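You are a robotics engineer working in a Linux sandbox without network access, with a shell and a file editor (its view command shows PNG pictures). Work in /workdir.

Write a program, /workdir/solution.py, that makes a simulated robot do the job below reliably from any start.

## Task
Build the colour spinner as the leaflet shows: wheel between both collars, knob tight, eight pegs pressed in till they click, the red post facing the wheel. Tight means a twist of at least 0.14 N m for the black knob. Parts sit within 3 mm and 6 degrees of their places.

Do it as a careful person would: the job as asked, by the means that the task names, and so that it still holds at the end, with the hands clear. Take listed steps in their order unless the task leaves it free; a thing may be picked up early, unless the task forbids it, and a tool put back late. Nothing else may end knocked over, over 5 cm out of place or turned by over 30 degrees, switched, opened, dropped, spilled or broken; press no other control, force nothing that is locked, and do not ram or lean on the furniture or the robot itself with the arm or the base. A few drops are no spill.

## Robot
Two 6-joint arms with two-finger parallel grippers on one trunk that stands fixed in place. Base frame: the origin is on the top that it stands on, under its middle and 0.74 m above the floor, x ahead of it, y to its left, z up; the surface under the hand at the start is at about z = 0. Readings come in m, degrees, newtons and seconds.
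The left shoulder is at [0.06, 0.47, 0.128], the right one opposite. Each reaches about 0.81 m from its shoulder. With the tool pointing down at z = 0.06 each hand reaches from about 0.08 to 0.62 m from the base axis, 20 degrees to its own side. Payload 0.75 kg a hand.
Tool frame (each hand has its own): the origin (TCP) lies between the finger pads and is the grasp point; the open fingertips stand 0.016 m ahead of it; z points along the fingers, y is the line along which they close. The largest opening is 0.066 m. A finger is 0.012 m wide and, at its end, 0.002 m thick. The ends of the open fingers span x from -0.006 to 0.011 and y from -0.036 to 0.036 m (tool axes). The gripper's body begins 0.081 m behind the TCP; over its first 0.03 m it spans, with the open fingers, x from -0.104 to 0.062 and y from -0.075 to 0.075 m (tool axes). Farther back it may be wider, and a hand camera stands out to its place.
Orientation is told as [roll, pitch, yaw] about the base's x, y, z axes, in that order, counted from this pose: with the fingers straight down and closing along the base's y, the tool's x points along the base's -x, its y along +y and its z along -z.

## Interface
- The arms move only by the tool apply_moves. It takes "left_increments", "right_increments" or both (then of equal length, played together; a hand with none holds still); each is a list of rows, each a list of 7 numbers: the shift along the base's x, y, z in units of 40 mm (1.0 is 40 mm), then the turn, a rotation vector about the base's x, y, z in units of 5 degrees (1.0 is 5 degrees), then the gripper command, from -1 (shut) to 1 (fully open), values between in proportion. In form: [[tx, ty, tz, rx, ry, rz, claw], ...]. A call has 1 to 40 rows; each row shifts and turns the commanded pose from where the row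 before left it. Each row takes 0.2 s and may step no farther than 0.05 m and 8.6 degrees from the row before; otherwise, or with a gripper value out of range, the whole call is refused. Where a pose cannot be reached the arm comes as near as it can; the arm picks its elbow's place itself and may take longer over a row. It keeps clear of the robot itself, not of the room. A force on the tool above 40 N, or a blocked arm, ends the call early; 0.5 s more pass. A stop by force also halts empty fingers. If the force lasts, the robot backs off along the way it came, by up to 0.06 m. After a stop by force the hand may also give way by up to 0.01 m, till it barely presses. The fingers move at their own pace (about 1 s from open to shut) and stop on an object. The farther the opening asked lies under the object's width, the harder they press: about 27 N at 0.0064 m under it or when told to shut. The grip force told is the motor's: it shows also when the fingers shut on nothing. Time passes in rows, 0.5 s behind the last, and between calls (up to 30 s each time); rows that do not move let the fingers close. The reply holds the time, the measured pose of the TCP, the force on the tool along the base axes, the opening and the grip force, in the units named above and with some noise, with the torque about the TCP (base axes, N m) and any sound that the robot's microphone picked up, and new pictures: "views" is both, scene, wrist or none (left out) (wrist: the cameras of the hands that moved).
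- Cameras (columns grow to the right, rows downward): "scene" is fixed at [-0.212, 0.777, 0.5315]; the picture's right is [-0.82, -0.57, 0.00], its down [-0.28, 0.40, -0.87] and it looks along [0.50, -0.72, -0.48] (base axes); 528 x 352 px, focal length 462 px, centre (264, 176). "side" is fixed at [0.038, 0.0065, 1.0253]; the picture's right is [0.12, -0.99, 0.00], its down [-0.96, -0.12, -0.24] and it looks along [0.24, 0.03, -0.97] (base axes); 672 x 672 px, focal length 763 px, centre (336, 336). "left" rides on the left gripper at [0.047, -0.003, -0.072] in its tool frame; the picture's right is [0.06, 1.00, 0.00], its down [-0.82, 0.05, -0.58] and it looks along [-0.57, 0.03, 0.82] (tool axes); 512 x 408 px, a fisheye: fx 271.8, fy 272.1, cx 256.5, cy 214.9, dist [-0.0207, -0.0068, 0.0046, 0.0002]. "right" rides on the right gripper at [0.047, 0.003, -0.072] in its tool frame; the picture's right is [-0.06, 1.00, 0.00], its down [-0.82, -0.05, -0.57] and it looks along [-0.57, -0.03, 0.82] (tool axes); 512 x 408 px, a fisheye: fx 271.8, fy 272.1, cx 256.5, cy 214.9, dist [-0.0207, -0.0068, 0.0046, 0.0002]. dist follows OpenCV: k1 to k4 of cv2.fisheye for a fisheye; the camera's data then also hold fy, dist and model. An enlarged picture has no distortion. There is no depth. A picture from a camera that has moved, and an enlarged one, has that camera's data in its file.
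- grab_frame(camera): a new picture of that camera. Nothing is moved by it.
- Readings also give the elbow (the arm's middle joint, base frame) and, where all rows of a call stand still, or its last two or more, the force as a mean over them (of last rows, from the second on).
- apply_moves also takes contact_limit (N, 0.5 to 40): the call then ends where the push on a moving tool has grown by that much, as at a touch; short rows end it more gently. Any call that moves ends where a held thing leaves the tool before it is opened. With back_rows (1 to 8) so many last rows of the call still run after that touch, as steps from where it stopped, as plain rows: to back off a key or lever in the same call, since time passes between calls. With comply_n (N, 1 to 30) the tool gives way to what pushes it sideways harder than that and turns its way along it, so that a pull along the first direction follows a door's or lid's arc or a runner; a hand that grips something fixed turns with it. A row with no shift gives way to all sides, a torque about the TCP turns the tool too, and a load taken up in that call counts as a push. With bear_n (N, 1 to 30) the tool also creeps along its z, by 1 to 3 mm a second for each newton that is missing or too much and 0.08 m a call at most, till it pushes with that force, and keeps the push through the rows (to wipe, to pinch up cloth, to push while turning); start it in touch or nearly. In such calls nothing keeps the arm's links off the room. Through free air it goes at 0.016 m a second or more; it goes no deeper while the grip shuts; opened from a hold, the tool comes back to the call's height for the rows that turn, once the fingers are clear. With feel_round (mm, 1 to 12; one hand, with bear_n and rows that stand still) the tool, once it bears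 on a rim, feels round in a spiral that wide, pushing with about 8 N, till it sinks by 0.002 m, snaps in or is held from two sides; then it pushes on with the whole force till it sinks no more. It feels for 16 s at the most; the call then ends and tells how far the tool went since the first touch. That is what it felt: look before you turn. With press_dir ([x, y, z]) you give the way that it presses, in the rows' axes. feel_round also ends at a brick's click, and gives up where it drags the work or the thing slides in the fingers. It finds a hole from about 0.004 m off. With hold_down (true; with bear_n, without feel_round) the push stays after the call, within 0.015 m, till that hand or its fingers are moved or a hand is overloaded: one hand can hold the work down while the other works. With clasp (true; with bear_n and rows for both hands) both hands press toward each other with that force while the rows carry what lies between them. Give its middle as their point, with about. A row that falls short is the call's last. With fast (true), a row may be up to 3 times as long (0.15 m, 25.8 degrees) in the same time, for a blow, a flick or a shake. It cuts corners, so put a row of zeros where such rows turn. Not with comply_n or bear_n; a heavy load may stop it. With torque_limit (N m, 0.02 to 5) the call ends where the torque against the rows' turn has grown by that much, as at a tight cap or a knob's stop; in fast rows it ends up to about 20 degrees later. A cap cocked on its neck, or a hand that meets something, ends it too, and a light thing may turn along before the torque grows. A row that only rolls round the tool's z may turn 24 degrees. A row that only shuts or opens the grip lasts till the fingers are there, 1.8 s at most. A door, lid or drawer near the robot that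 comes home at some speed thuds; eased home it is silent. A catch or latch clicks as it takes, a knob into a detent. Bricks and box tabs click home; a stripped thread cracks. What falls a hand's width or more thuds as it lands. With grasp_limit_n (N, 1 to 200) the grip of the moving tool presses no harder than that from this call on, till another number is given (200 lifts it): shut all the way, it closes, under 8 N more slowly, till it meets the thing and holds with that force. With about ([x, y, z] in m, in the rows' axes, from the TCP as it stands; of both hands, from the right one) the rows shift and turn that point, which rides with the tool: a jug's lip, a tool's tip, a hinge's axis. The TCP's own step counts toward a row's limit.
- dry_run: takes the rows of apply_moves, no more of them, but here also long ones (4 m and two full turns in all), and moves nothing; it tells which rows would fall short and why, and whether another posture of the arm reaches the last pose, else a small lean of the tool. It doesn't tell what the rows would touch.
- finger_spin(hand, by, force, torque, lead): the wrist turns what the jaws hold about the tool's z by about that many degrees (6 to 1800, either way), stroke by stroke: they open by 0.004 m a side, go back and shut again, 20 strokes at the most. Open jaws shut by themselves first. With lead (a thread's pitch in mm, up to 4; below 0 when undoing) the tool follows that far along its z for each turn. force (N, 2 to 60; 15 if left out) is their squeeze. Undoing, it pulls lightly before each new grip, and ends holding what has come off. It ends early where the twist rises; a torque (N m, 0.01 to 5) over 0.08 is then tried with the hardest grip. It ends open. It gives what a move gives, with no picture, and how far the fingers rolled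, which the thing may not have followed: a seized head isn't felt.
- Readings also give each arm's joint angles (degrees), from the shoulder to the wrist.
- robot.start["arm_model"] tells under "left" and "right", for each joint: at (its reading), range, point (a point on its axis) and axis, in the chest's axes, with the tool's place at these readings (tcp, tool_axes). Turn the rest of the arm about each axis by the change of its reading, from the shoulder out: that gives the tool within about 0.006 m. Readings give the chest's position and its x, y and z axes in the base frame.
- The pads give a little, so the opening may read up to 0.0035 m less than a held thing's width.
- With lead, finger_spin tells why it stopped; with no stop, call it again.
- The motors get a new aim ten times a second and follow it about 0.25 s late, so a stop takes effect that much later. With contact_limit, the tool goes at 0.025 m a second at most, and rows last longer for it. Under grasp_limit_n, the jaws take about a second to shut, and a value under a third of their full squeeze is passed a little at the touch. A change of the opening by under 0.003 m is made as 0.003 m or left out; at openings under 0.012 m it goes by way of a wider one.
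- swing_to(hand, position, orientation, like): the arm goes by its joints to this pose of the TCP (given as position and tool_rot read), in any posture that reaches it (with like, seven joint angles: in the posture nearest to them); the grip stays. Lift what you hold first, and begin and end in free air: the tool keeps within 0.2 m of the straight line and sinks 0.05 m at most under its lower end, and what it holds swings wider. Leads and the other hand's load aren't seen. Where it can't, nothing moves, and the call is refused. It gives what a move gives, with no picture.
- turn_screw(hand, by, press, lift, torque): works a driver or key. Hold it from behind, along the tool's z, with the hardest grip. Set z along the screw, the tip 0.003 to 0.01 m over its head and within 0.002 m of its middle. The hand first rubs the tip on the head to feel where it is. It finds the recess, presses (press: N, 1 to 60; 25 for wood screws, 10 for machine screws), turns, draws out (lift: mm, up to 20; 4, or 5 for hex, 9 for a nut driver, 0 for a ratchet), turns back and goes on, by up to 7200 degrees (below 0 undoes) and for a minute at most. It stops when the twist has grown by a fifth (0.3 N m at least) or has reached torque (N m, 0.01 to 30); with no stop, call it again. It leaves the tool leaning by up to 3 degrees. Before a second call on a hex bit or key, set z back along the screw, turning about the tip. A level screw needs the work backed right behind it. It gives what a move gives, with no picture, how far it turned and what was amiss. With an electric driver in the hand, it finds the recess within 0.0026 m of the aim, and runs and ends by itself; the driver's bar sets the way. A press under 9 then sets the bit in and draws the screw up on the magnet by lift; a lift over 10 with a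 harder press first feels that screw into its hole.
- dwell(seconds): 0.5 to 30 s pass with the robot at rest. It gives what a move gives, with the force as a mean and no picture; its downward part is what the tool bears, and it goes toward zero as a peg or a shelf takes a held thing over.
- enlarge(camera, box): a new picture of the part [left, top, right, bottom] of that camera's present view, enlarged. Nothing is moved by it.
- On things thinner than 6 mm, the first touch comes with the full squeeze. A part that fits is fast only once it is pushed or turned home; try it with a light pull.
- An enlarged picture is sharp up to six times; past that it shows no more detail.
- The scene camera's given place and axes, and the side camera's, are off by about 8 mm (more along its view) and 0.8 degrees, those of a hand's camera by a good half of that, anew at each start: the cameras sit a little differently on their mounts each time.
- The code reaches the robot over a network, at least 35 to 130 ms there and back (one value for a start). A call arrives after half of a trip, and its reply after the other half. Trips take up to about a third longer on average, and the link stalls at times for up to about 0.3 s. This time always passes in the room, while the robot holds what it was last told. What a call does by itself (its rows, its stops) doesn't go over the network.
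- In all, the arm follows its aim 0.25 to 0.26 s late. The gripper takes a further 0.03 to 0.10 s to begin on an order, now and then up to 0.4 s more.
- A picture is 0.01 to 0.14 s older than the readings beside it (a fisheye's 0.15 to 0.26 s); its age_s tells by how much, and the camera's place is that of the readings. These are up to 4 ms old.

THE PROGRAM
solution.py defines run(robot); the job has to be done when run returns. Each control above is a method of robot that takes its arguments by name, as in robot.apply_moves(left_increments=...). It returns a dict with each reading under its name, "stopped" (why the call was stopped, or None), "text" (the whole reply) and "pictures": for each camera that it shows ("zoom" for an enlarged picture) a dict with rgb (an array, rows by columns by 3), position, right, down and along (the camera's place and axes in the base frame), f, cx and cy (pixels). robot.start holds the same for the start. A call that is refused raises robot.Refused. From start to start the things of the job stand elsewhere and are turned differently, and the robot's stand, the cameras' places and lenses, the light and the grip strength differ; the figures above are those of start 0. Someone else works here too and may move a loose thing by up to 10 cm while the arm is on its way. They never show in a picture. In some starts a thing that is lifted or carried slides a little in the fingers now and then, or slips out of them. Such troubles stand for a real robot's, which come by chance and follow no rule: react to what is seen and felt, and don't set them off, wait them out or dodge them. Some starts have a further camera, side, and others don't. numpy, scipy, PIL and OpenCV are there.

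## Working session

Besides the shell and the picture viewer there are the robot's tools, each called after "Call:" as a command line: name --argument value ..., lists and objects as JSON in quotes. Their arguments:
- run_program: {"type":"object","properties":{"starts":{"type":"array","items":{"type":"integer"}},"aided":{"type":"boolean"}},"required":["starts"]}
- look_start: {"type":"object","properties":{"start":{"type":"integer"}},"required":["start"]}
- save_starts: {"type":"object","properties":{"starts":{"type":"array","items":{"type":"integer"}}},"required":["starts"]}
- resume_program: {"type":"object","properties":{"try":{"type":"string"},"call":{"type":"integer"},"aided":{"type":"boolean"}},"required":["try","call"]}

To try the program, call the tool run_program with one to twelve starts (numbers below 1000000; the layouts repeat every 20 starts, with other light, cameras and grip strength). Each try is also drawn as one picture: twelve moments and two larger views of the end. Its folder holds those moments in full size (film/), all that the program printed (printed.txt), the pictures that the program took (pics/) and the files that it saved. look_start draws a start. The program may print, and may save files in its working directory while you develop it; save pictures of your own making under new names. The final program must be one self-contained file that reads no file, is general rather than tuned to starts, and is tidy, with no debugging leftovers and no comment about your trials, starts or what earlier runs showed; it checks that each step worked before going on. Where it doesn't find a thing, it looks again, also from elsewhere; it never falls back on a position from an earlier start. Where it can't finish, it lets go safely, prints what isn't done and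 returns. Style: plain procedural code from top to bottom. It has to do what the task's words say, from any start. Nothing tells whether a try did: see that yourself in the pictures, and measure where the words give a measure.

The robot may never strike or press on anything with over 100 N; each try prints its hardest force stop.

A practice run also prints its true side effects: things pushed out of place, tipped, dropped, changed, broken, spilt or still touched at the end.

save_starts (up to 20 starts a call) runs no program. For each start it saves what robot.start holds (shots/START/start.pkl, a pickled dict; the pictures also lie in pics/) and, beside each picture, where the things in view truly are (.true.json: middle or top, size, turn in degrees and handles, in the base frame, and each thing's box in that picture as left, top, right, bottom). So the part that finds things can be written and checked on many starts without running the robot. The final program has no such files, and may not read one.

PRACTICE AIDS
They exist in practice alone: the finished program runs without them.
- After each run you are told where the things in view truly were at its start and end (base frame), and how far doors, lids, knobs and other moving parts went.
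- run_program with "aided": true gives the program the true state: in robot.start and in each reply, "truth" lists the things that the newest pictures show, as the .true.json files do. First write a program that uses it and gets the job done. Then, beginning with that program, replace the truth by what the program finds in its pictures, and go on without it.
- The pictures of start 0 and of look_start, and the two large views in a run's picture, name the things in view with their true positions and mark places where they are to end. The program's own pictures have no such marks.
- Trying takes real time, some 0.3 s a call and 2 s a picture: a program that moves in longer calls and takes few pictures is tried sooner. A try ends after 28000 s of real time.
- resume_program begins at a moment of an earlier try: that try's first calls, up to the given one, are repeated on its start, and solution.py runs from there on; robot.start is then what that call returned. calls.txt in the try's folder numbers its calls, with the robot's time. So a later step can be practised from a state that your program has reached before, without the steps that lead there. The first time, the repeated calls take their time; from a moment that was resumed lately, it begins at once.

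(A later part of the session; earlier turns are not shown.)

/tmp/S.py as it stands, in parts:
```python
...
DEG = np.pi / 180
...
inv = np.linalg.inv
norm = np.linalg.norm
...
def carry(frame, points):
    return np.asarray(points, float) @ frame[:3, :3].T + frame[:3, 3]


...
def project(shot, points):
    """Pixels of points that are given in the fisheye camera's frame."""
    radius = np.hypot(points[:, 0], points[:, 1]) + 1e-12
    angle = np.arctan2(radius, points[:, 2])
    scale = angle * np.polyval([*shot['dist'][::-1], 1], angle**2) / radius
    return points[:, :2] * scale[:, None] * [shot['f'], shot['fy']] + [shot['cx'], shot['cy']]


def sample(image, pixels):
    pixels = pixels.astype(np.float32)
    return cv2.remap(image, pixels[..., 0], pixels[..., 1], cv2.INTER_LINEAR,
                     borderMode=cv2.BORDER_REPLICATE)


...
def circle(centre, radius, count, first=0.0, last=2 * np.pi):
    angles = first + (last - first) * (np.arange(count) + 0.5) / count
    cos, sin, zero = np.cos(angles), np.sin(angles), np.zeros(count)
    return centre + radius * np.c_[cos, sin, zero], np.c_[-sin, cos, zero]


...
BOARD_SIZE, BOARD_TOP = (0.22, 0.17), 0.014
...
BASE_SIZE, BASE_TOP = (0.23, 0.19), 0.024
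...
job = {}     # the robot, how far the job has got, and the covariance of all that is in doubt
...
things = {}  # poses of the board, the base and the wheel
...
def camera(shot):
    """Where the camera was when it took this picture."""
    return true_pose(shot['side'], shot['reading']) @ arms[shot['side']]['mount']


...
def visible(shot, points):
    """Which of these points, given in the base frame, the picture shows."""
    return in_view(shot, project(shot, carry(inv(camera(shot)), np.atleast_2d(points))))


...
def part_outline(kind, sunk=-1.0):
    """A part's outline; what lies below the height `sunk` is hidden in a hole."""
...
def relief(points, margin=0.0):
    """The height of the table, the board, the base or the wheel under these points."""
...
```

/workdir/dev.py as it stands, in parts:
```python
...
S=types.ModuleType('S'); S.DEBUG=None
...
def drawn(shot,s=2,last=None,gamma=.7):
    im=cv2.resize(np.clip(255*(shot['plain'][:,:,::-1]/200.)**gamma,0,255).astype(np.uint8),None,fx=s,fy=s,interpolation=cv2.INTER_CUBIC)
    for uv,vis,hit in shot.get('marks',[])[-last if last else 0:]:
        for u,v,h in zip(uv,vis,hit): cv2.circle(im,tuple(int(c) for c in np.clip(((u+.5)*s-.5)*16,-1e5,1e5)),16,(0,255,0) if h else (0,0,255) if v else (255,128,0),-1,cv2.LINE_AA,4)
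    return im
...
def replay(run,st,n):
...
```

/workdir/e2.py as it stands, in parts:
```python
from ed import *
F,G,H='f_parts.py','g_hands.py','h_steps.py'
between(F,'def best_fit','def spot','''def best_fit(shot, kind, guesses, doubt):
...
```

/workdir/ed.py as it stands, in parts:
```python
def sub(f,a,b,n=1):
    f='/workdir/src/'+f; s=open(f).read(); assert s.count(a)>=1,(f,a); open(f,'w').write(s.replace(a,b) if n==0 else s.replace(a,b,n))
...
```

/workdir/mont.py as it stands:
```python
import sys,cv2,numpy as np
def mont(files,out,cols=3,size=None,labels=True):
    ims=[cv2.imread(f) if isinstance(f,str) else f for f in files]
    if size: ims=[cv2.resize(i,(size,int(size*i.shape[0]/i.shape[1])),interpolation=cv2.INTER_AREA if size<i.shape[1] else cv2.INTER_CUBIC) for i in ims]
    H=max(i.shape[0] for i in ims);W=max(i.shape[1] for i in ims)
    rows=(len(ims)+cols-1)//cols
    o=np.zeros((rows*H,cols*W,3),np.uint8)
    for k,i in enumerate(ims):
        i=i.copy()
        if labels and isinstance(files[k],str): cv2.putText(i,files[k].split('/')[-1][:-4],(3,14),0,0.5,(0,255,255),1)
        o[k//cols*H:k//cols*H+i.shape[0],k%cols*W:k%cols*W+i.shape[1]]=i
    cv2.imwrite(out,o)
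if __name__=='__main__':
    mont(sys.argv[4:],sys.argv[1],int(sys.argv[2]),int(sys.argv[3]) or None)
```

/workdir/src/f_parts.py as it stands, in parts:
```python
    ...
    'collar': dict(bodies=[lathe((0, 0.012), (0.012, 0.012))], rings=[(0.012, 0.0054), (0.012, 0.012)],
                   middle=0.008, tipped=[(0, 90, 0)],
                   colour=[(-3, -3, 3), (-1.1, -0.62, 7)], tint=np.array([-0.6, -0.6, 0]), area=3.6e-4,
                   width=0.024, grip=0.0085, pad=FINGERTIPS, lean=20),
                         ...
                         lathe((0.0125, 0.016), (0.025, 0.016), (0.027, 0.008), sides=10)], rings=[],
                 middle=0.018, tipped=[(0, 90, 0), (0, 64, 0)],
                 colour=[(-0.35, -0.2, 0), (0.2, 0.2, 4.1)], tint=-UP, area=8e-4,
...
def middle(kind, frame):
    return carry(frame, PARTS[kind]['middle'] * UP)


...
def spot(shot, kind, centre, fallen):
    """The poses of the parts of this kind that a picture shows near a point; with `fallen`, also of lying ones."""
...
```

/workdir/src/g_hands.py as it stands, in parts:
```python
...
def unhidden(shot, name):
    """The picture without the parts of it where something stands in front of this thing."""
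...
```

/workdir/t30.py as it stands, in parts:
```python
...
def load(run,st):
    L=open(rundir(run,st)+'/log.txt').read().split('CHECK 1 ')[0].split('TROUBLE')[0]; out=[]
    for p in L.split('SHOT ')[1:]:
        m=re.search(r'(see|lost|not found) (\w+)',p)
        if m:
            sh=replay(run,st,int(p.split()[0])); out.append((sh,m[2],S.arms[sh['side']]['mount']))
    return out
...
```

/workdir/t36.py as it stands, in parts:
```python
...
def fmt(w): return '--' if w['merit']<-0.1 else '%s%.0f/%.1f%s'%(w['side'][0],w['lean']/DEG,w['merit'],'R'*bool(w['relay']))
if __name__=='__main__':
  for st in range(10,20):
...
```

Call:
run_program --starts '[0,1,2,3,6,8,10,11]' --aided true

```text
start 0: the program ran to its end; ended at 628 s after 267 calls; force stops 1, the hardest at 48 N; side effects: none; picture: runs/025_start0/film.png
truly, at the start (base frame, m): spindle base middle [0.295, 0.139, 0.046], turned -93.0 degrees; brass collar middle [0.34, -0.103, 0.02], turned -90.0 degrees; colour wheel middle [0.321, 0.407, 0.022], turned -99.0 degrees; brass collar middle [0.34, -0.157, 0.02], turned -90.0 degrees; red marker post middle [0.358, -0.046, 0.045], turned -180.0 degrees; black knob middle [0.352, -0.219, 0.028], turned -45.0 degrees; white peg middle [0.28, -0.065, 0.02], turned -90.0 degrees; white peg middle [0.28, -0.11, 0.02], turned -90.0 degrees; white peg middle [0.28, -0.155, 0.02], turned -90.0 degrees; white peg middle [0.28, -0.2, 0.02], turned -90.0 degrees; white peg middle [0.232, -0.065, 0.02], turned -90.0 degrees; white peg middle [0.232, -0.11, 0.02], turned -90.0 degrees; white peg middle [0.232, -0.155, 0.02], turned -90.0 degrees; white peg middle [0.232, -0.2, 0.02], turned -90.0 degrees; peg board middle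 [0.29, -0.133, 0.007], turned -90.0 degrees; colour spinner leaflet middle [0.586, 0.203, 0.133], turned -84.0 degrees
truly, at the end (base frame, m): spindle base middle [0.295, 0.14, 0.046], turned -93.0 degrees; brass collar middle [0.296, 0.155, 0.074], turned -52.0 degrees; colour wheel middle [0.296, 0.155, 0.052], turned -136.0 degrees; brass collar middle [0.296, 0.155, 0.03], turned 5.0 degrees; red marker post middle [0.273, 0.101, 0.053], turned -154.0 degrees; black knob middle [0.289, 0.05, 0.036], turned 30.0 degrees; white peg middle [0.28, -0.066, 0.02], turned -98.0 degrees; white peg middle [0.292, -0.031, 0.02], turned 170.0 degrees; white peg middle [0.303, 0.063, 0.048], turned 102.0 degrees; white peg middle [0.266, -0.194, 0.021], turned -58.0 degrees; white peg middle [0.252, -0.013, 0.014], turned -103.0 degrees; white peg middle [0.301, 0.08, 0.052], turned -117.0 degrees; white peg middle [0.325, 0.088, 0.052], turned -74.0 degrees; white peg middle [0.312, 0.057, 0.03], turned 34.0 degrees; peg board middle [0.29, -0.133, 0.007], turned -90.0 degrees; colour spinner leaflet middle [0.586, 0.203, 0.133], turned -84.0 degrees

start 1: the program ran to its end; ended at 603 s after 261 calls; force stops 0; side effects: none; picture: runs/025_start1/film.png
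truly, at the start (base frame, m): spindle base middle [0.249, 0.131, 0.046], turned 11.0 degrees; brass collar middle [0.334, -0.102, 0.02], turned -89.0 degrees; colour wheel middle [0.322, 0.41, 0.022], turned 125.0 degrees; brass collar middle [0.335, -0.156, 0.02], turned -89.0 degrees; red marker post middle [0.351, -0.045, 0.045], turned -179.0 degrees; black knob middle [0.336, -0.214, 0.028], turned -89.0 degrees; white peg middle [0.274, -0.065, 0.02], turned -89.0 degrees; white peg middle [0.274, -0.11, 0.02], turned -89.0 degrees; white peg middle [0.275, -0.155, 0.02], turned -89.0 degrees; white peg middle [0.275, -0.2, 0.02], turned -89.0 degrees; white peg middle [0.226, -0.066, 0.02], turned -89.0 degrees; white peg middle [0.226, -0.111, 0.02], turned -89.0 degrees; white peg middle [0.227, -0.156, 0.02], turned -89.0 degrees; white peg middle [0.227, -0.201, 0.02], turned -89.0 degrees; colour spinner leaflet middle [0.589, 0.078, 0.133], turned -86.0 degrees; peg board middle [0.285, -0.133, 0.007], turned -89.0 degrees
truly, at the end (base frame, m): spindle base middle [0.249, 0.131, 0.046], turned 11.0 degrees; brass collar middle [0.18, 0.115, 0.052], turned -96.0 degrees; colour wheel middle [0.234, 0.129, 0.052], turned 71.0 degrees; brass collar middle [0.234, 0.129, 0.03], turned -72.0 degrees; red marker post middle [0.456, 0.005, 0.025], turned 56.0 degrees; black knob middle [0.39, -0.071, 0.014], turned 55.0 degrees; white peg middle [0.196, 0.073, 0.052], turned -112.0 degrees; white peg middle [0.245, -0.016, 0.012], turned 118.0 degrees; white peg middle [0.212, -0.01, 0.007], turned 86.0 degrees; white peg middle [0.269, -0.083, 0.021], turned -110.0 degrees; white peg middle [0.269, 0.08, 0.053], turned -149.0 degrees; white peg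 middle [0.229, 0.023, 0.006], turned -89.0 degrees; white peg middle [0.111, -0.077, 0.007], turned -27.0 degrees; white peg middle [0.217, 0.093, 0.052], turned -19.0 degrees; peg board middle [0.284, -0.135, 0.007], turned -89.0 degrees; colour spinner leaflet middle [0.589, 0.078, 0.133], turned -86.0 degrees

start 2: the program ran to its end; ended at 613 s after 267 calls; force stops 0; side effects: none; picture: runs/025_start2/film.png
truly, at the start (base frame, m): spindle base middle [0.321, 0.132, 0.046], turned -157.0 degrees; brass collar middle [0.34, -0.103, 0.02], turned -90.0 degrees; colour wheel middle [0.29, 0.415, 0.022], turned -91.0 degrees; brass collar middle [0.352, -0.144, 0.02], turned 34.0 degrees; red marker post middle [0.358, -0.046, 0.045], turned -180.0 degrees; black knob middle [0.34, -0.215, 0.028], turned -90.0 degrees; white peg middle [0.28, -0.065, 0.02], turned -90.0 degrees; white peg middle [0.28, -0.11, 0.02], turned -90.0 degrees; white peg middle [0.28, -0.155, 0.02], turned -90.0 degrees; white peg middle [0.28, -0.2, 0.02], turned -90.0 degrees; white peg middle [0.232, -0.065, 0.02], turned -90.0 degrees; white peg middle [0.232, -0.11, 0.02], turned -90.0 degrees; white peg middle [0.232, -0.155, 0.02], turned -90.0 degrees; white peg middle [0.232, -0.2, 0.02], turned -90.0 degrees; peg board middle [0.29, -0.133, 0.007], turned -90.0 degrees; colour spinner leaflet middle [0.595, 0.092, 0.133], turned -93.0 degrees
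truly, at the end (base frame, m): spindle base middle [0.322, 0.134, 0.046], turned -157.0 degrees; brass collar middle [0.336, 0.14, 0.074], turned -154.0 degrees; colour wheel middle [0.336, 0.14, 0.052], turned -127.0 degrees; brass collar middle [0.336, 0.14, 0.03], turned -45.0 degrees; red marker post middle [0.367, 0.001, 0.015], turned -47.0 degrees; black knob middle [0.338, -0.132, 0.028], turned 95.0 degrees; white peg middle [0.28, -0.067, 0.02], turned -90.0 degrees; white peg middle [0.229, 0.076, 0.031], turned 104.0 degrees; white peg middle [0.293, 0.032, 0.038], turned -36.0 degrees; white peg middle [0.272, 0.139, 0.053], turned -44.0 degrees; white peg middle [0.305, 0.089, 0.052], turned -58.0 degrees; white peg middle [0.281, -0.005, 0.007], turned 106.0 degrees; white peg middle [0.23, 0.03, 0.006], turned -132.0 degrees; white peg middle [0.33, 0.083, 0.053], turned -90.0 degrees; peg board middle [0.29, -0.135, 0.007], turned -90.0 degrees; wheel tray middle [0.29, 0.415, 0.007], turned -91.0 degrees

start 3: the program ran to its end; ended at 623 s after 270 calls; force stops 0; side effects: none; picture: runs/025_start3/film.png
truly, at the start (base frame, m): spindle base middle [0.291, 0.133, 0.046], turned -104.0 degrees; brass collar middle [0.34, -0.091, 0.02], turned -38.0 degrees; colour wheel middle [0.303, 0.407, 0.022], turned -96.0 degrees; brass collar middle [0.344, -0.164, 0.02], turned 118.0 degrees; red marker post middle [0.345, -0.044, 0.045], turned -177.0 degrees; black knob middle [0.336, -0.214, 0.028], turned -87.0 degrees; white peg middle [0.269, -0.067, 0.02], turned -87.0 degrees; white peg middle [0.271, -0.112, 0.02], turned -87.0 degrees; white peg middle [0.273, -0.157, 0.02], turned -87.0 degrees; white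 peg middle [0.275, -0.202, 0.02], turned -87.0 degrees; white peg middle [0.221, -0.07, 0.02], turned -87.0 degrees; white peg middle [0.223, -0.114, 0.02], turned -87.0 degrees; white peg middle [0.225, -0.159, 0.02], turned -87.0 degrees; white peg middle [0.227, -0.204, 0.02], turned -87.0 degrees; peg board middle [0.282, -0.134, 0.007], turned -87.0 degrees; colour spinner leaflet middle [0.573, 0.088, 0.133], turned -91.0 degrees
truly, at the end (base frame, m): spindle base middle [0.291, 0.135, 0.046], turned -104.0 degrees; brass collar middle [0.242, 0.15, 0.057], turned -44.0 degrees; colour wheel middle [0.295, 0.15, 0.052], turned -134.0 degrees; brass collar middle [0.295, 0.15, 0.03], turned 8.0 degrees; red marker post middle [0.274, 0.07, 0.053], turned -104.0 degrees; black knob middle [0.296, -0.06, 0.03], turned 127.0 degrees; white peg middle [0.268, -0.069, 0.02], turned -87.0 degrees; white peg middle [0.35, 0.049, 0.031], turned -131.0 degrees; white peg middle [0.306, 0.118, 0.053], turned 99.0 degrees; white peg middle [0.358, -0.085, 0.021], turned 79.0 degrees; white peg middle [0.307, 0.094, 0.053], turned 0.0 degrees; white peg middle [0.268, 0.093, 0.052], turned -94.0 degrees; white peg middle [0.272, 0.13, 0.052], turned -77.0 degrees; white peg middle [0.011, -0.109, 0.007], turned -138.0 degrees; peg board middle [0.281, -0.135, 0.007], turned -87.0 degrees; colour spinner leaflet middle [0.573, 0.088, 0.133], turned -91.0 degrees

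start 6: the program ran to its end; ended at 636 s after 272 calls; force stops 0; side effects: none; picture: runs/025_start6/film.png
truly, at the start (base frame, m): spindle base middle [0.239, 0.123, 0.046], turned 156.0 degrees; brass collar middle [0.34, -0.103, 0.02], turned -90.0 degrees; colour wheel middle [0.307, 0.433, 0.022], turned -83.0 degrees; brass collar middle [0.327, -0.163, 0.02], turned -13.0 degrees; red marker post middle [0.358, -0.046, 0.045], turned 180.0 degrees; black knob middle [0.34, -0.215, 0.028], turned -90.0 degrees; white peg middle [0.28, -0.065, 0.02], turned -90.0 degrees; white peg middle [0.28, -0.11, 0.02], turned -90.0 degrees; white peg middle [0.28, -0.155, 0.02], turned -90.0 degrees; white peg middle [0.28, -0.2, 0.02], turned -90.0 degrees; white peg middle [0.232, -0.066, 0.02], turned -90.0 degrees; white peg middle [0.232, -0.111, 0.02], turned -90.0 degrees; white peg middle [0.232, -0.156, 0.02], turned -90.0 degrees; white peg middle [0.232, -0.201, 0.02], turned -90.0 degrees; peg board middle [0.29, -0.133, 0.007], turned -90.0 degrees; colour spinner leaflet middle [0.584, 0.165, 0.133], turned -92.0 degrees
truly, at the end (base frame, m): spindle base middle [0.239, 0.123, 0.046], turned 156.0 degrees; brass collar middle [0.253, 0.117, 0.074], turned -75.0 degrees; colour wheel middle [0.253, 0.117, 0.052], turned -144.0 degrees; brass collar middle [0.253, 0.117, 0.03], turned -44.0 degrees; red marker post middle [0.342, -0.016, 0.037], turned -89.0 degrees; black knob middle [0.284, -0.066, 0.028], turned -144.0 degrees; white peg middle [0.277, -0.017, 0.007], turned 89.0 degrees; white peg middle [0.18, 0.031, 0.007], turned -58.0 degrees; white peg middle [0.243, 0.054, 0.053], turned -119.0 degrees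; white peg middle [0.26, 0.073, 0.052], turned -27.0 degrees; white peg middle [0.22, -0.017, 0.007], turned -59.0 degrees; white peg middle [0.174, -0.09, 0.007], turned -11.0 degrees; white peg middle [0.158, -0.074, 0.007], turned -44.0 degrees; white peg middle [0.254, -0.001, 0.006], turned -70.0 degrees; peg board middle [0.29, -0.136, 0.007], turned -89.0 degrees; wheel tray middle [0.307, 0.433, 0.007], turned -83.0 degrees

start 8: the program crashed; ended at 208 s after 79 calls; force stops 0; side effects: none; picture: runs/025_start8/film.png
truly, at the start (base frame, m): spindle base middle [0.311, 0.12, 0.046], turned -171.0 degrees; brass collar middle [0.351, -0.093, 0.02], turned -52.0 degrees; colour wheel middle [0.314, 0.36, 0.022], turned -89.0 degrees; brass collar middle [0.34, -0.157, 0.02], turned -90.0 degrees; red marker post middle [0.358, -0.046, 0.045], turned -180.0 degrees; black knob middle [0.34, -0.215, 0.028], turned -90.0 degrees; white peg middle [0.28, -0.065, 0.02], turned -90.0 degrees; white peg middle [0.28, -0.11, 0.02], turned -90.0 degrees; white peg middle [0.28, -0.155, 0.02], turned -90.0 degrees; white peg middle [0.28, -0.2, 0.02], turned -90.0 degrees; white peg middle [0.232, -0.065, 0.02], turned -90.0 degrees; white peg middle [0.232, -0.11, 0.02], turned -90.0 degrees; white peg middle [0.232, -0.155, 0.02], turned -90.0 degrees; white peg middle [0.232, -0.2, 0.02], turned -90.0 degrees; colour spinner leaflet middle [0.572, 0.115, 0.133], turned -96.0 degrees; peg board middle [0.29, -0.133, 0.007], turned -90.0 degrees
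truly, at the end (base frame, m): spindle base middle [0.312, 0.123, 0.046], turned -170.0 degrees; brass collar middle [0.344, 0.005, 0.006], turned 67.0 degrees; colour wheel middle [0.327, 0.125, 0.052], turned -120.0 degrees; brass collar middle [0.327, 0.126, 0.03], turned -112.0 degrees; red marker post middle [0.358, -0.046, 0.045], turned -180.0 degrees; black knob middle [0.348, -0.118, 0.028], turned -90.0 degrees; white peg middle [0.28, -0.065, 0.02], turned -90.0 degrees; white peg middle [0.28, -0.11, 0.02], turned -90.0 degrees; white peg middle [0.28, -0.155, 0.02], turned -90.0 degrees; white peg middle [0.28, -0.2, 0.02], turned -90.0 degrees; white peg middle [0.232, -0.065, 0.02], turned -90.0 degrees; white peg middle [0.232, -0.11, 0.02], turned -90.0 degrees; white peg middle [0.232, -0.155, 0.02], turned -90.0 degrees; white peg middle [0.232, -0.2, 0.02], turned -90.0 degrees; peg board middle [0.29, -0.133, 0.007], turned -90.0 degrees; wheel tray middle [0.314, 0.36, 0.007], turned -89.0 degrees
Traceback (most recent call last):
  File "solution.py", line 1787, in run
    side = way['side']; pick(kind, way); R.plan = int(rng.integers(0, 34)); plan = R.plan
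                        ~~~~^^^^^^^^^^^
  File "solution.py", line 1322, in pick
    take_hold(kind, way)
    ~~~~~~~~~^^^^^^^^^^^
  File "solution.py", line 1306, in take_hold
    part = refit(shot, kind, part, 0.005)
  File "solution.py", line 1290, in refit
    require(share > 0.55, f'the {kind} is not where it was')
    ~~~~~~~^^^^^^^^^^^^^^^^^^^^^^^^^^^^^^^^^^^^^^^^^^^^^^^^^
  File "solution.py", line 475, in require
    raise Trouble(otherwise)
<run_path>.Trouble: the knob is not where it was

During handling of the above exception, another exception occurred:

Traceback (most recent call last):
  File "solution.py", line 1795, in run
    recover(); at = job['left_at']; shot = view(rectangle(at * [1, 1, 0], 0.18, 0.22, 6)[0]); n = len(SHOTS)
                                                          ~~~^~~~~~~~~~~
TypeError: can't multiply sequence by non-int of type 'NoneType'

start 10: the program ran to its end; ended at 555 s after 254 calls; force stops 0; side effects: spin post is still touched; picture: runs/025_start10/film.png
truly, at the start (base frame, m): spindle base middle [0.264, 0.026, 0.046], turned -93.0 degrees; brass collar middle [0.34, -0.203, 0.02], turned -90.0 degrees; colour wheel middle [0.305, 0.306, 0.022], turned -95.0 degrees; brass collar middle [0.34, -0.257, 0.02], turned -90.0 degrees; red marker post middle [0.358, -0.146, 0.045], turned -180.0 degrees; black knob middle [0.34, -0.315, 0.028], turned -90.0 degrees; white peg middle [0.28, -0.165, 0.02], turned -90.0 degrees; white peg middle [0.28, -0.21, 0.02], turned -90.0 degrees; white peg middle [0.28, -0.255, 0.02], turned -90.0 degrees; white peg middle [0.28, -0.3, 0.02], turned -90.0 degrees; white peg middle [0.232, -0.165, 0.02], turned -90.0 degrees; white peg middle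 [0.232, -0.21, 0.02], turned -90.0 degrees; white peg middle [0.232, -0.255, 0.02], turned -90.0 degrees; white peg middle [0.232, -0.3, 0.02], turned -90.0 degrees; red t-shirt middle [0.344, 0.576, 0.05], its own corners (two of the hem, then the upper outer ends) [[0.301, 0.478, 0.006], [0.319, 0.51, 0.005], [0.384, 0.48, 0.034], [0.369, 0.48, 0.008]], the middle of its top edge [0.366, 0.635, 0.083], 12% lying open; washing basket middle [0.35, 0.58, 0.043], turned -180.0 degrees
truly, at the end (base frame, m): spindle base middle [0.264, 0.026, 0.046], turned -93.0 degrees; brass collar middle [0.265, 0.041, 0.074], turned -76.0 degrees; colour wheel middle [0.265, 0.041, 0.052], turned -139.0 degrees; brass collar middle [0.265, 0.041, 0.03], turned -63.0 degrees; red marker post middle [0.38, -0.318, 0.144], turned -179.0 degrees; black knob middle [0.227, 0.02, 0.06], turned -15.0 degrees; white peg middle [0.308, -0.184, 0.021], turned 104.0 degrees; white peg middle [0.157, -0.172, 0.007], turned 52.0 degrees; white peg middle [0.107, -0.066, 0.007], turned -28.0 degrees; white peg middle [0.195, -0.118, 0.006], turned -150.0 degrees; white peg middle [0.262, -0.013, 0.053], turned -3.0 degrees; white peg middle [0.224, -0.011, 0.052], turned -142.0 degrees; white peg middle [0.23, -0.315, 0.021], turned 171.0 degrees; white peg middle [0.275, -0.23, 0.028], turned -123.0 degrees; peg board middle [0.289, -0.234, 0.007], turned -90.0 degrees; colour spinner leaflet middle [0.552, 0.143, 0.133], turned -96.0 degrees

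start 11: the program ran to its end; ended at 697 s after 273 calls; force stops 0; side effects: none; picture: runs/025_start11/film.png
truly, at the start (base frame, m): spindle base middle [0.29, 0.139, 0.046], turned 159.0 degrees; brass collar middle [0.34, -0.103, 0.02], turned -90.0 degrees; colour wheel middle [0.296, 0.415, 0.022], turned -109.0 degrees; brass collar middle [0.34, -0.157, 0.02], turned -90.0 degrees; red marker post middle [0.358, -0.046, 0.045], turned -180.0 degrees; black knob middle [0.34, -0.215, 0.028], turned -90.0 degrees; white peg middle [0.28, -0.065, 0.02], turned -90.0 degrees; white peg middle [0.28, -0.11, 0.02], turned -90.0 degrees; white peg middle [0.28, -0.155, 0.02], turned -90.0 degrees; white peg middle [0.28, -0.2, 0.02], turned -90.0 degrees; white peg middle [0.232, -0.065, 0.02], turned -90.0 degrees; white peg middle [0.232, -0.11, 0.02], turned -90.0 degrees; white peg middle [0.232, -0.155, 0.02], turned -90.0 degrees; white peg middle [0.232, -0.2, 0.02], turned -90.0 degrees; colour spinner leaflet middle [0.593, 0.132, 0.133], turned -85.0 degrees; peg board middle [0.29, -0.133, 0.007], turned -90.0 degrees
truly, at the end (base frame, m): spindle base middle [0.263, 0.195, 0.046], turned 158.0 degrees; brass collar middle [0.293, 0.12, 0.051], turned -147.0 degrees; colour wheel middle [0.277, 0.19, 0.052], turned -141.0 degrees; brass collar middle [0.277, 0.19, 0.03], turned -171.0 degrees; red marker post middle [0.365, -0.065, 0.021], turned 165.0 degrees; black knob middle [0.304, 0.013, 0.014], turned -129.0 degrees; white peg middle [0.28, -0.067, 0.02], turned -90.0 degrees; white peg middle [0.28, 0.137, 0.051], turned -7.0 degrees; white peg middle [0.213, 0.015, 0.007], turned -179.0 degrees;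 white peg middle [0.354, -0.323, 0.007], turned -124.0 degrees; white peg middle [0.256, 0.068, 0.006], turned -71.0 degrees; white peg middle [0.247, 0.018, 0.006], turned 157.0 degrees; white peg middle [0.271, 0.051, 0.006], turned 176.0 degrees; white peg middle [0.256, 0.006, 0.014], turned -42.0 degrees; wheel tray middle [0.296, 0.415, 0.007], turned -109.0 degrees; peg board middle [0.289, -0.134, 0.007], turned -90.0 degrees
```

```bash
cd /workdir; cat > t42.py <<'E'
from dev import *
NAME={'collar':'collar','knob':'knob','peg':'white peg','post':'marker post'}
def drops(run=25):
    for d in sorted(glob.glob(f'/workdir/runs/{run:03d}_start*/drops.pkl'),key=lambda d:int(d.split('start')[1].split('/')[0])):
        st=int(d.split('start')[1].split('/')[0]); old=[]
        for kind,plan,at,before,after,n,th in pickle.load(open(d,'rb')):
            old+=before
            new=[t for t in after if NAME[kind] in t['name'] and not any(t['name']==o['name'] and norm(np.subtract(t['centre'],o['centre']))<0.005 for o in old)]
            new.sort(key=lambda t:norm(np.subtract(t['centre'],at)[:2])); old+=after
            yield st,kind,plan,at,new[0] if new else None,n,th
if __name__=='__main__':
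    from collections import defaultdict
    out=defaultdict(list)
    for st,kind,plan,at,t,n,th in drops():
        S.things.update(th)
        if t is None: out[kind].append(f'{st}/{n}:?'); continue
        c=np.array(t['centre']); under=S.relief(c); sup={0:'T',14:'Bd',24:'Bs'}.get(int(round(under*1000/2)*2),'W') if under>0.003 else 'T'
        if sup=='W' and c[2]<0.04: sup='underW'
        gap=min(np.max(abs(carry(inv(th[k]),c)[:2])-np.array(s)/2) for k,s in (('board',BOARD_SIZE),('base',BASE_SIZE)))
        out[kind].append(f"{st}/{n}:{sup} t{t['tilt']} h{(c[2]-under)*1000:.0f}"+(f" gap{gap*1000:.0f}" if -0.012<gap<0.03 else '')+(f" x{c[0]:.2f}" if c[0]<0.19 else ''))
    for k,v in out.items(): print(k,' | '.join(v))
E
python3 t42.py | cut -c1-3000; grep -a "TROUBLE" runs/025_start*/log.txt | cut -d: -f2 | sort | uniq -c
```

```text
collar 0/34:W t0 h28 | 1/33:W t0 h5 x0.18 | 2/36:W t0 h28 | 3/37:W t90 h10 | 6/34:W t0 h27 | 8/34:T t180 h6 gap27 | 10/36:W t0 h28 | 11/35:W t1 h5
knob 0/40:Bs t63 h14 | 1/40:T t62 h14 gap16 | 2/42:Bd t180 h14 | 3/43:Bd t95 h15 | 6/40:Bd t180 h14 | 10/44:W t180 h14 | 11/41:T t59 h14
peg 0/48:Bs t91 h7 | 0/54:Bd t91 h8 | 0/60:W t91 h7 | 0/68:Bs t124 h24 | 0/76:W t90 h5 | 0/82:Bd t91 h7 gap-5 | 0/88:T t0 h14 gap13 | 0/94:? | 1/46:W t90 h5 | 1/52:Bd t0 h14 | 1/58:Bd t91 h7 | 1/65:T t91 h7 gap14 | 1/71:T t91 h7 gap26 | 1/77:T t91 h6 gap9 | 1/83:W t91 h6 | 1/90:W t91 h5 | 2/49:W t91 h7 | 2/56:W t91 h7 | 2/63:W t91 h7 | 2/69:Bs t0 h14 gap-11 | 2/75:T t91 h7 gap18 | 2/82:Bs t91 h7 gap-11 | 2/89:W t91 h6 | 2/95:? | 3/51:W t90 h5 | 3/57:Bd t91 h6 gap-11 | 3/63:? | 3/70:W t90 h5 | 3/76:W t91 h6 | 3/83:W t90 h5 | 3/90:Bs t91 h7 | 3/97:W t91 h6 | 6/46:W t91 h7 | 6/54:W t91 h6 | 6/61:W t91 h6 | 6/67:? | 6/74:W t91 h6 | 6/82:T t91 h7 x0.16 | 6/90:T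 t91 h7 gap26 | 6/98:T t91 h7 gap16 x0.18 | 10/50:Bd t180 h14 | 10/56:Bd t91 h7 | 10/62:W t91 h7 | 10/69:W t91 h7 | 10/76:W t91 h7 | 10/82:T t91 h7 x0.16 | 10/90:W t91 h7 | 10/96:Bd t91 h7 | 11/47:T t0 h14 gap30 | 11/54:T t19 h173 | 11/62:T t91 h7 | 11/69:T t91 h7 | 11/76:T t91 h6 | 11/83:W t89 h4 | 11/89:? | 11/96:T t91 h6 gap26
post 0/101:W t90 h7 | 1/96:T t90 h25 | 2/101:T t100 h15 gap27 | 3/104:W t14 h6 | 6/106:T t28 h37 gap9 | 10/103:T t6 h144 gap11 | 11/103:Bd t90 h7 gap-10
      1 TROUBLE the knob is not where it was
      1 TROUBLE the left arm was stopped
     77 TROUBLE the right arm was stopped
```

```bash
cd /workdir; cat > e3.py <<'E'
from ed import *
F,G,H='f_parts.py','g_hands.py','h_steps.py'
sub(F,"tipped=[(0, 90, 0), (0, 64, 0)]","tipped=[(0, 92, 0), (0, 62, 0), (0, 180, 0)]")
sub(F,"middle=0.008, tipped=[(0, 90, 0)],\n                colour=[(-0.3","middle=0.008, tipped=[(0, 90, 0), (0, 0, 0), (0, 180, 0)],\n                colour=[(-0.3")
E
python3 e3.py; cat > t43.py <<'E'
from t42 import *
import time
S.DEBUG=None; kinds=sys.argv[1].split(','); bad=[]; good=0; res=[]
for st,kind,plan,at,t,n,th in drops():
    if t is None or kind not in kinds or t['centre'][2]>0.1: continue
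    sh=replay(25,st,n); S.LOG=lambda *a:0; S.job['mounted']=True
    c=np.array(t['centre'])
    if not S.visible(sh,c)[0]: bad.append(f'{st}/{n}:unseen'); continue
    out=[]; S.LOG=lambda *a: out.append(a)
    F=S.spot(S.unhidden(sh,'wheel'),kind,c,True)
    near=[f for f in F if norm(S.middle(kind,f)-c)<(0.02 if kind=='post' else 0.009)]
    tilt=[np.arccos(f[2,2])/DEG for f in near]
    if near and (abs(tilt[0]-t['tilt'])<15 or kind=='collar' and abs(tilt[0]+t['tilt']-180)<15): good+=1; res.append((st,n,kind,near[0]))
    else: bad.append(f"{st}/{n}:t{t['tilt']} z{c[2]*1000:.0f} "+(f'WRONG{tilt[0]:.0f}' if near else 'none')+str([a[4].split(' ',1)[1] for a in out if norm(a[2]/1000-c)<0.02]))
print(good,'good;',len(bad),'bad'); print('\n'.join(bad)); pickle.dump(res,open(f'/tmp/found_{kinds[0]}.pkl','wb'))
E
(timeout 560 python3 t43.py peg > /tmp/p.txt 2>&1 &  timeout 560 python3 t43.py knob,collar,post; wait; cat /tmp/p.txt) | cut -c1-120 | head -70
```

```text
8 good; 13 bad
0/34:t0 z74 none[]
0/101:t90 z53 none[]
1/40:unseen
1/96:t90 z25 none[]
2/36:t0 z74 none[]
2/42:t180 z28 WRONG0['1.00 col 1.00']
3/43:t95 z30 WRONG62['0.70 col 0.88']
3/104:t14 z53 none[]
6/34:t0 z74 none[]
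6/106:t28 z37 none[]
10/36:t0 z74 none[]
10/44:t180 z60 none[]
11/35:t1 z51 none[]
31 good; 19 bad
0/60:t91 z53 none['0.69 col 0.96']
0/68:t124 z48 none['0.79 col 0.71']
0/76:t90 z52 none['0.50 col 0.71', '0.52 col 0.62']
1/46:t90 z52 none[]
1/52:t0 z28 none[]
1/58:t91 z21 none['0.88 col 0.88', '0.83 col 1.00']
1/65:t91 z7 none[]
1/71:t91 z7 none[]
1/77:t91 z6 none[]
1/90:t91 z52 none[]
2/82:t91 z31 none['0.71 col 0.67']
2/89:t91 z52 none['0.60 col 0.71']
3/51:t90 z52 WRONG0['0.62 col 0.79']
3/70:t90 z52 none[]
6/74:t91 z53 WRONG0['0.69 col 1.00']
6/98:t91 z7 none[]
10/50:t180 z28 WRONG0['0.88 col 0.75', '0.79 col 0.71']
10/62:t91 z53 none['0.54 col 0.21', '0.83 col 0.62']
10/82:t91 z7 none['0.66 col 0.75']
```

```bash
cd /workdir; cat > t44.py <<'E'
from t42 import *
S.DEBUG=None; want=sys.argv[1].split(','); I=[]; R=int(sys.argv[2]) if len(sys.argv)>2 else 40
for st,kind,plan,at,t,n,th in drops():
    if f'{st}/{n}' not in want: continue
    sh=replay(25,st,n); S.LOG=lambda *a:0; S.job['mounted']=True; c=np.array(t['centre']); u=S.unhidden(sh,'wheel')
    F=S.spot(u,kind,c,True); s=max(3,320//(2*R)+1)
    im=drawn(sh,s); cam=S.camera(sh)
    im[np.kron(~u['free'],np.ones((s,s)))>0]//=2
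    for f in F:
        pts=S.part_outline(kind)(inv(inv(cam)@f)[:3,3])[0]
        for p in project(sh,carry(inv(cam)@f,pts)): cv2.circle(im,tuple(int(v) for v in (p+.5)*s),1,(0,255,0),-1)
    p=project(sh,carry(inv(cam),[c]))[0]; cv2.circle(im,tuple(int(v) for v in (p+.5)*s),3,(0,0,255),-1)
    x,y=np.clip(p,R,[512-R,408-R]).astype(int); im=im[(y-R)*s:(y+R)*s,(x-R)*s:(x+R)*s].copy(); cv2.putText(im,f"{st}/{n} t{t['tilt']}",(3,22),0,.8,(0,255,255),2); I.append(im)
mont(I,'v/a.png',6,290)
E
timeout 560 python3 t44.py 0/60,0/76,1/46,1/52,1/58,1/65,1/71,1/77,1/90,2/82,2/89,3/51,3/70,6/74,6/98,10/50,10/62,10/82
```

```text
(no output)
```

View /workdir/v/a.png

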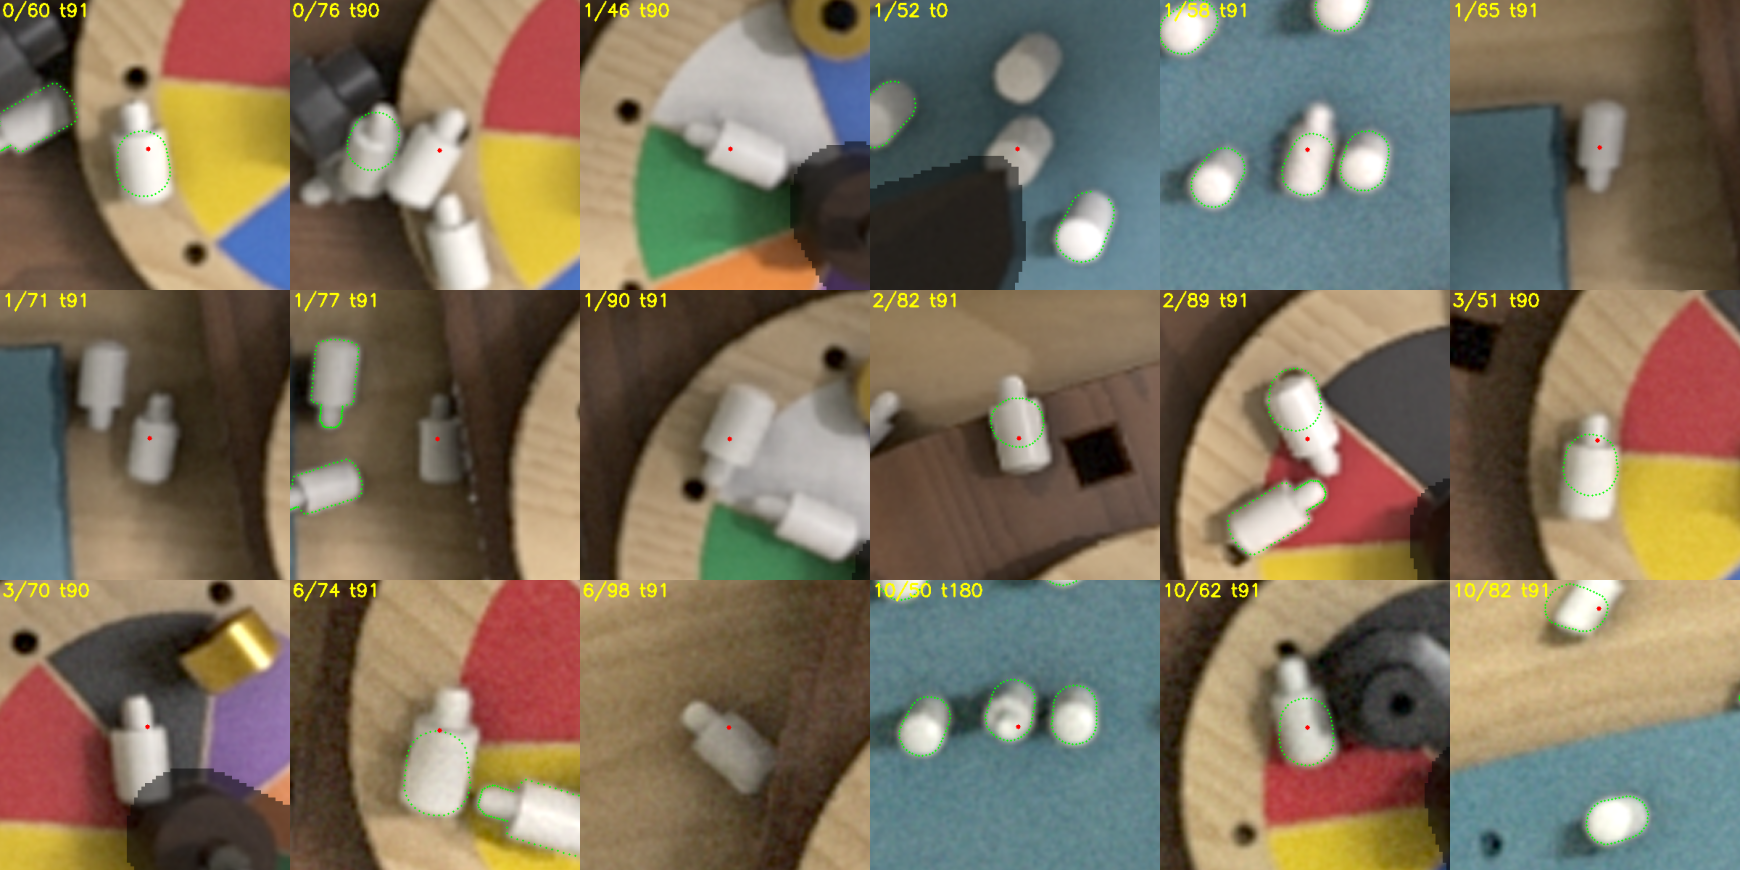

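```bash
cd /workdir; cat > t45.py <<'E'
from t42 import *
import re
S.DEBUG=None; V=[]
for st,kind,plan,at,t,n,th in drops():
    if t is None or kind!='peg': continue
    sh=replay(25,st,n); c=np.array(t['centre']); p=project(sh,carry(inv(S.camera(sh)),[c]))
    if S.visible(sh,c)[0]: V.append(sample(sh['tints'],p[None])[0,0])
V=np.array(V); print(np.percentile(V,[0,3,10,50,90,100],axis=0))
for kind in ('collar','knob','peg','post'):
    a=[];b=[]
    for d in glob.glob('/workdir/runs/024_start*/log.txt'):
        for p in open(d,errors='ignore').read().split('PICK '+kind)[1:]:
            m=re.findall(r'refit '+kind+r' .* (\S+)\n',p.split('PICK')[0]); a+=[float(x) for x in m[:1]]; b+=[float(x) for x in m[1:]]
    print(kind,np.percentile(a,[0,5,25,50]),np.percentile(b,[0,5,25,50]))
E
python3 t45.py | head; python3 t44.py 0/40,1/40,2/42,3/43,6/40,10/44,11/41,11/35,3/37,0/101,1/96,2/101 55
```

```text
[[-0.51 -0.25  4.15]
 [-0.19 -0.1   4.57]
 [-0.16 -0.08  4.78]
 [-0.09 -0.02  5.05]
 [-0.05  0.01  5.23]
 [ 0.01  0.01  5.39]]
collar [0.   0.74 0.82 0.91] [0.72 0.75 0.85 0.88]
knob [0.67 0.75 0.79 0.84] [0.56 0.6  0.62 0.67]
peg [0.83 0.88 0.9  0.94] [0.69 0.75 0.88 0.92]
post [0.   0.   0.21 0.52] [0.87 0.88 0.9  0.92]
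```

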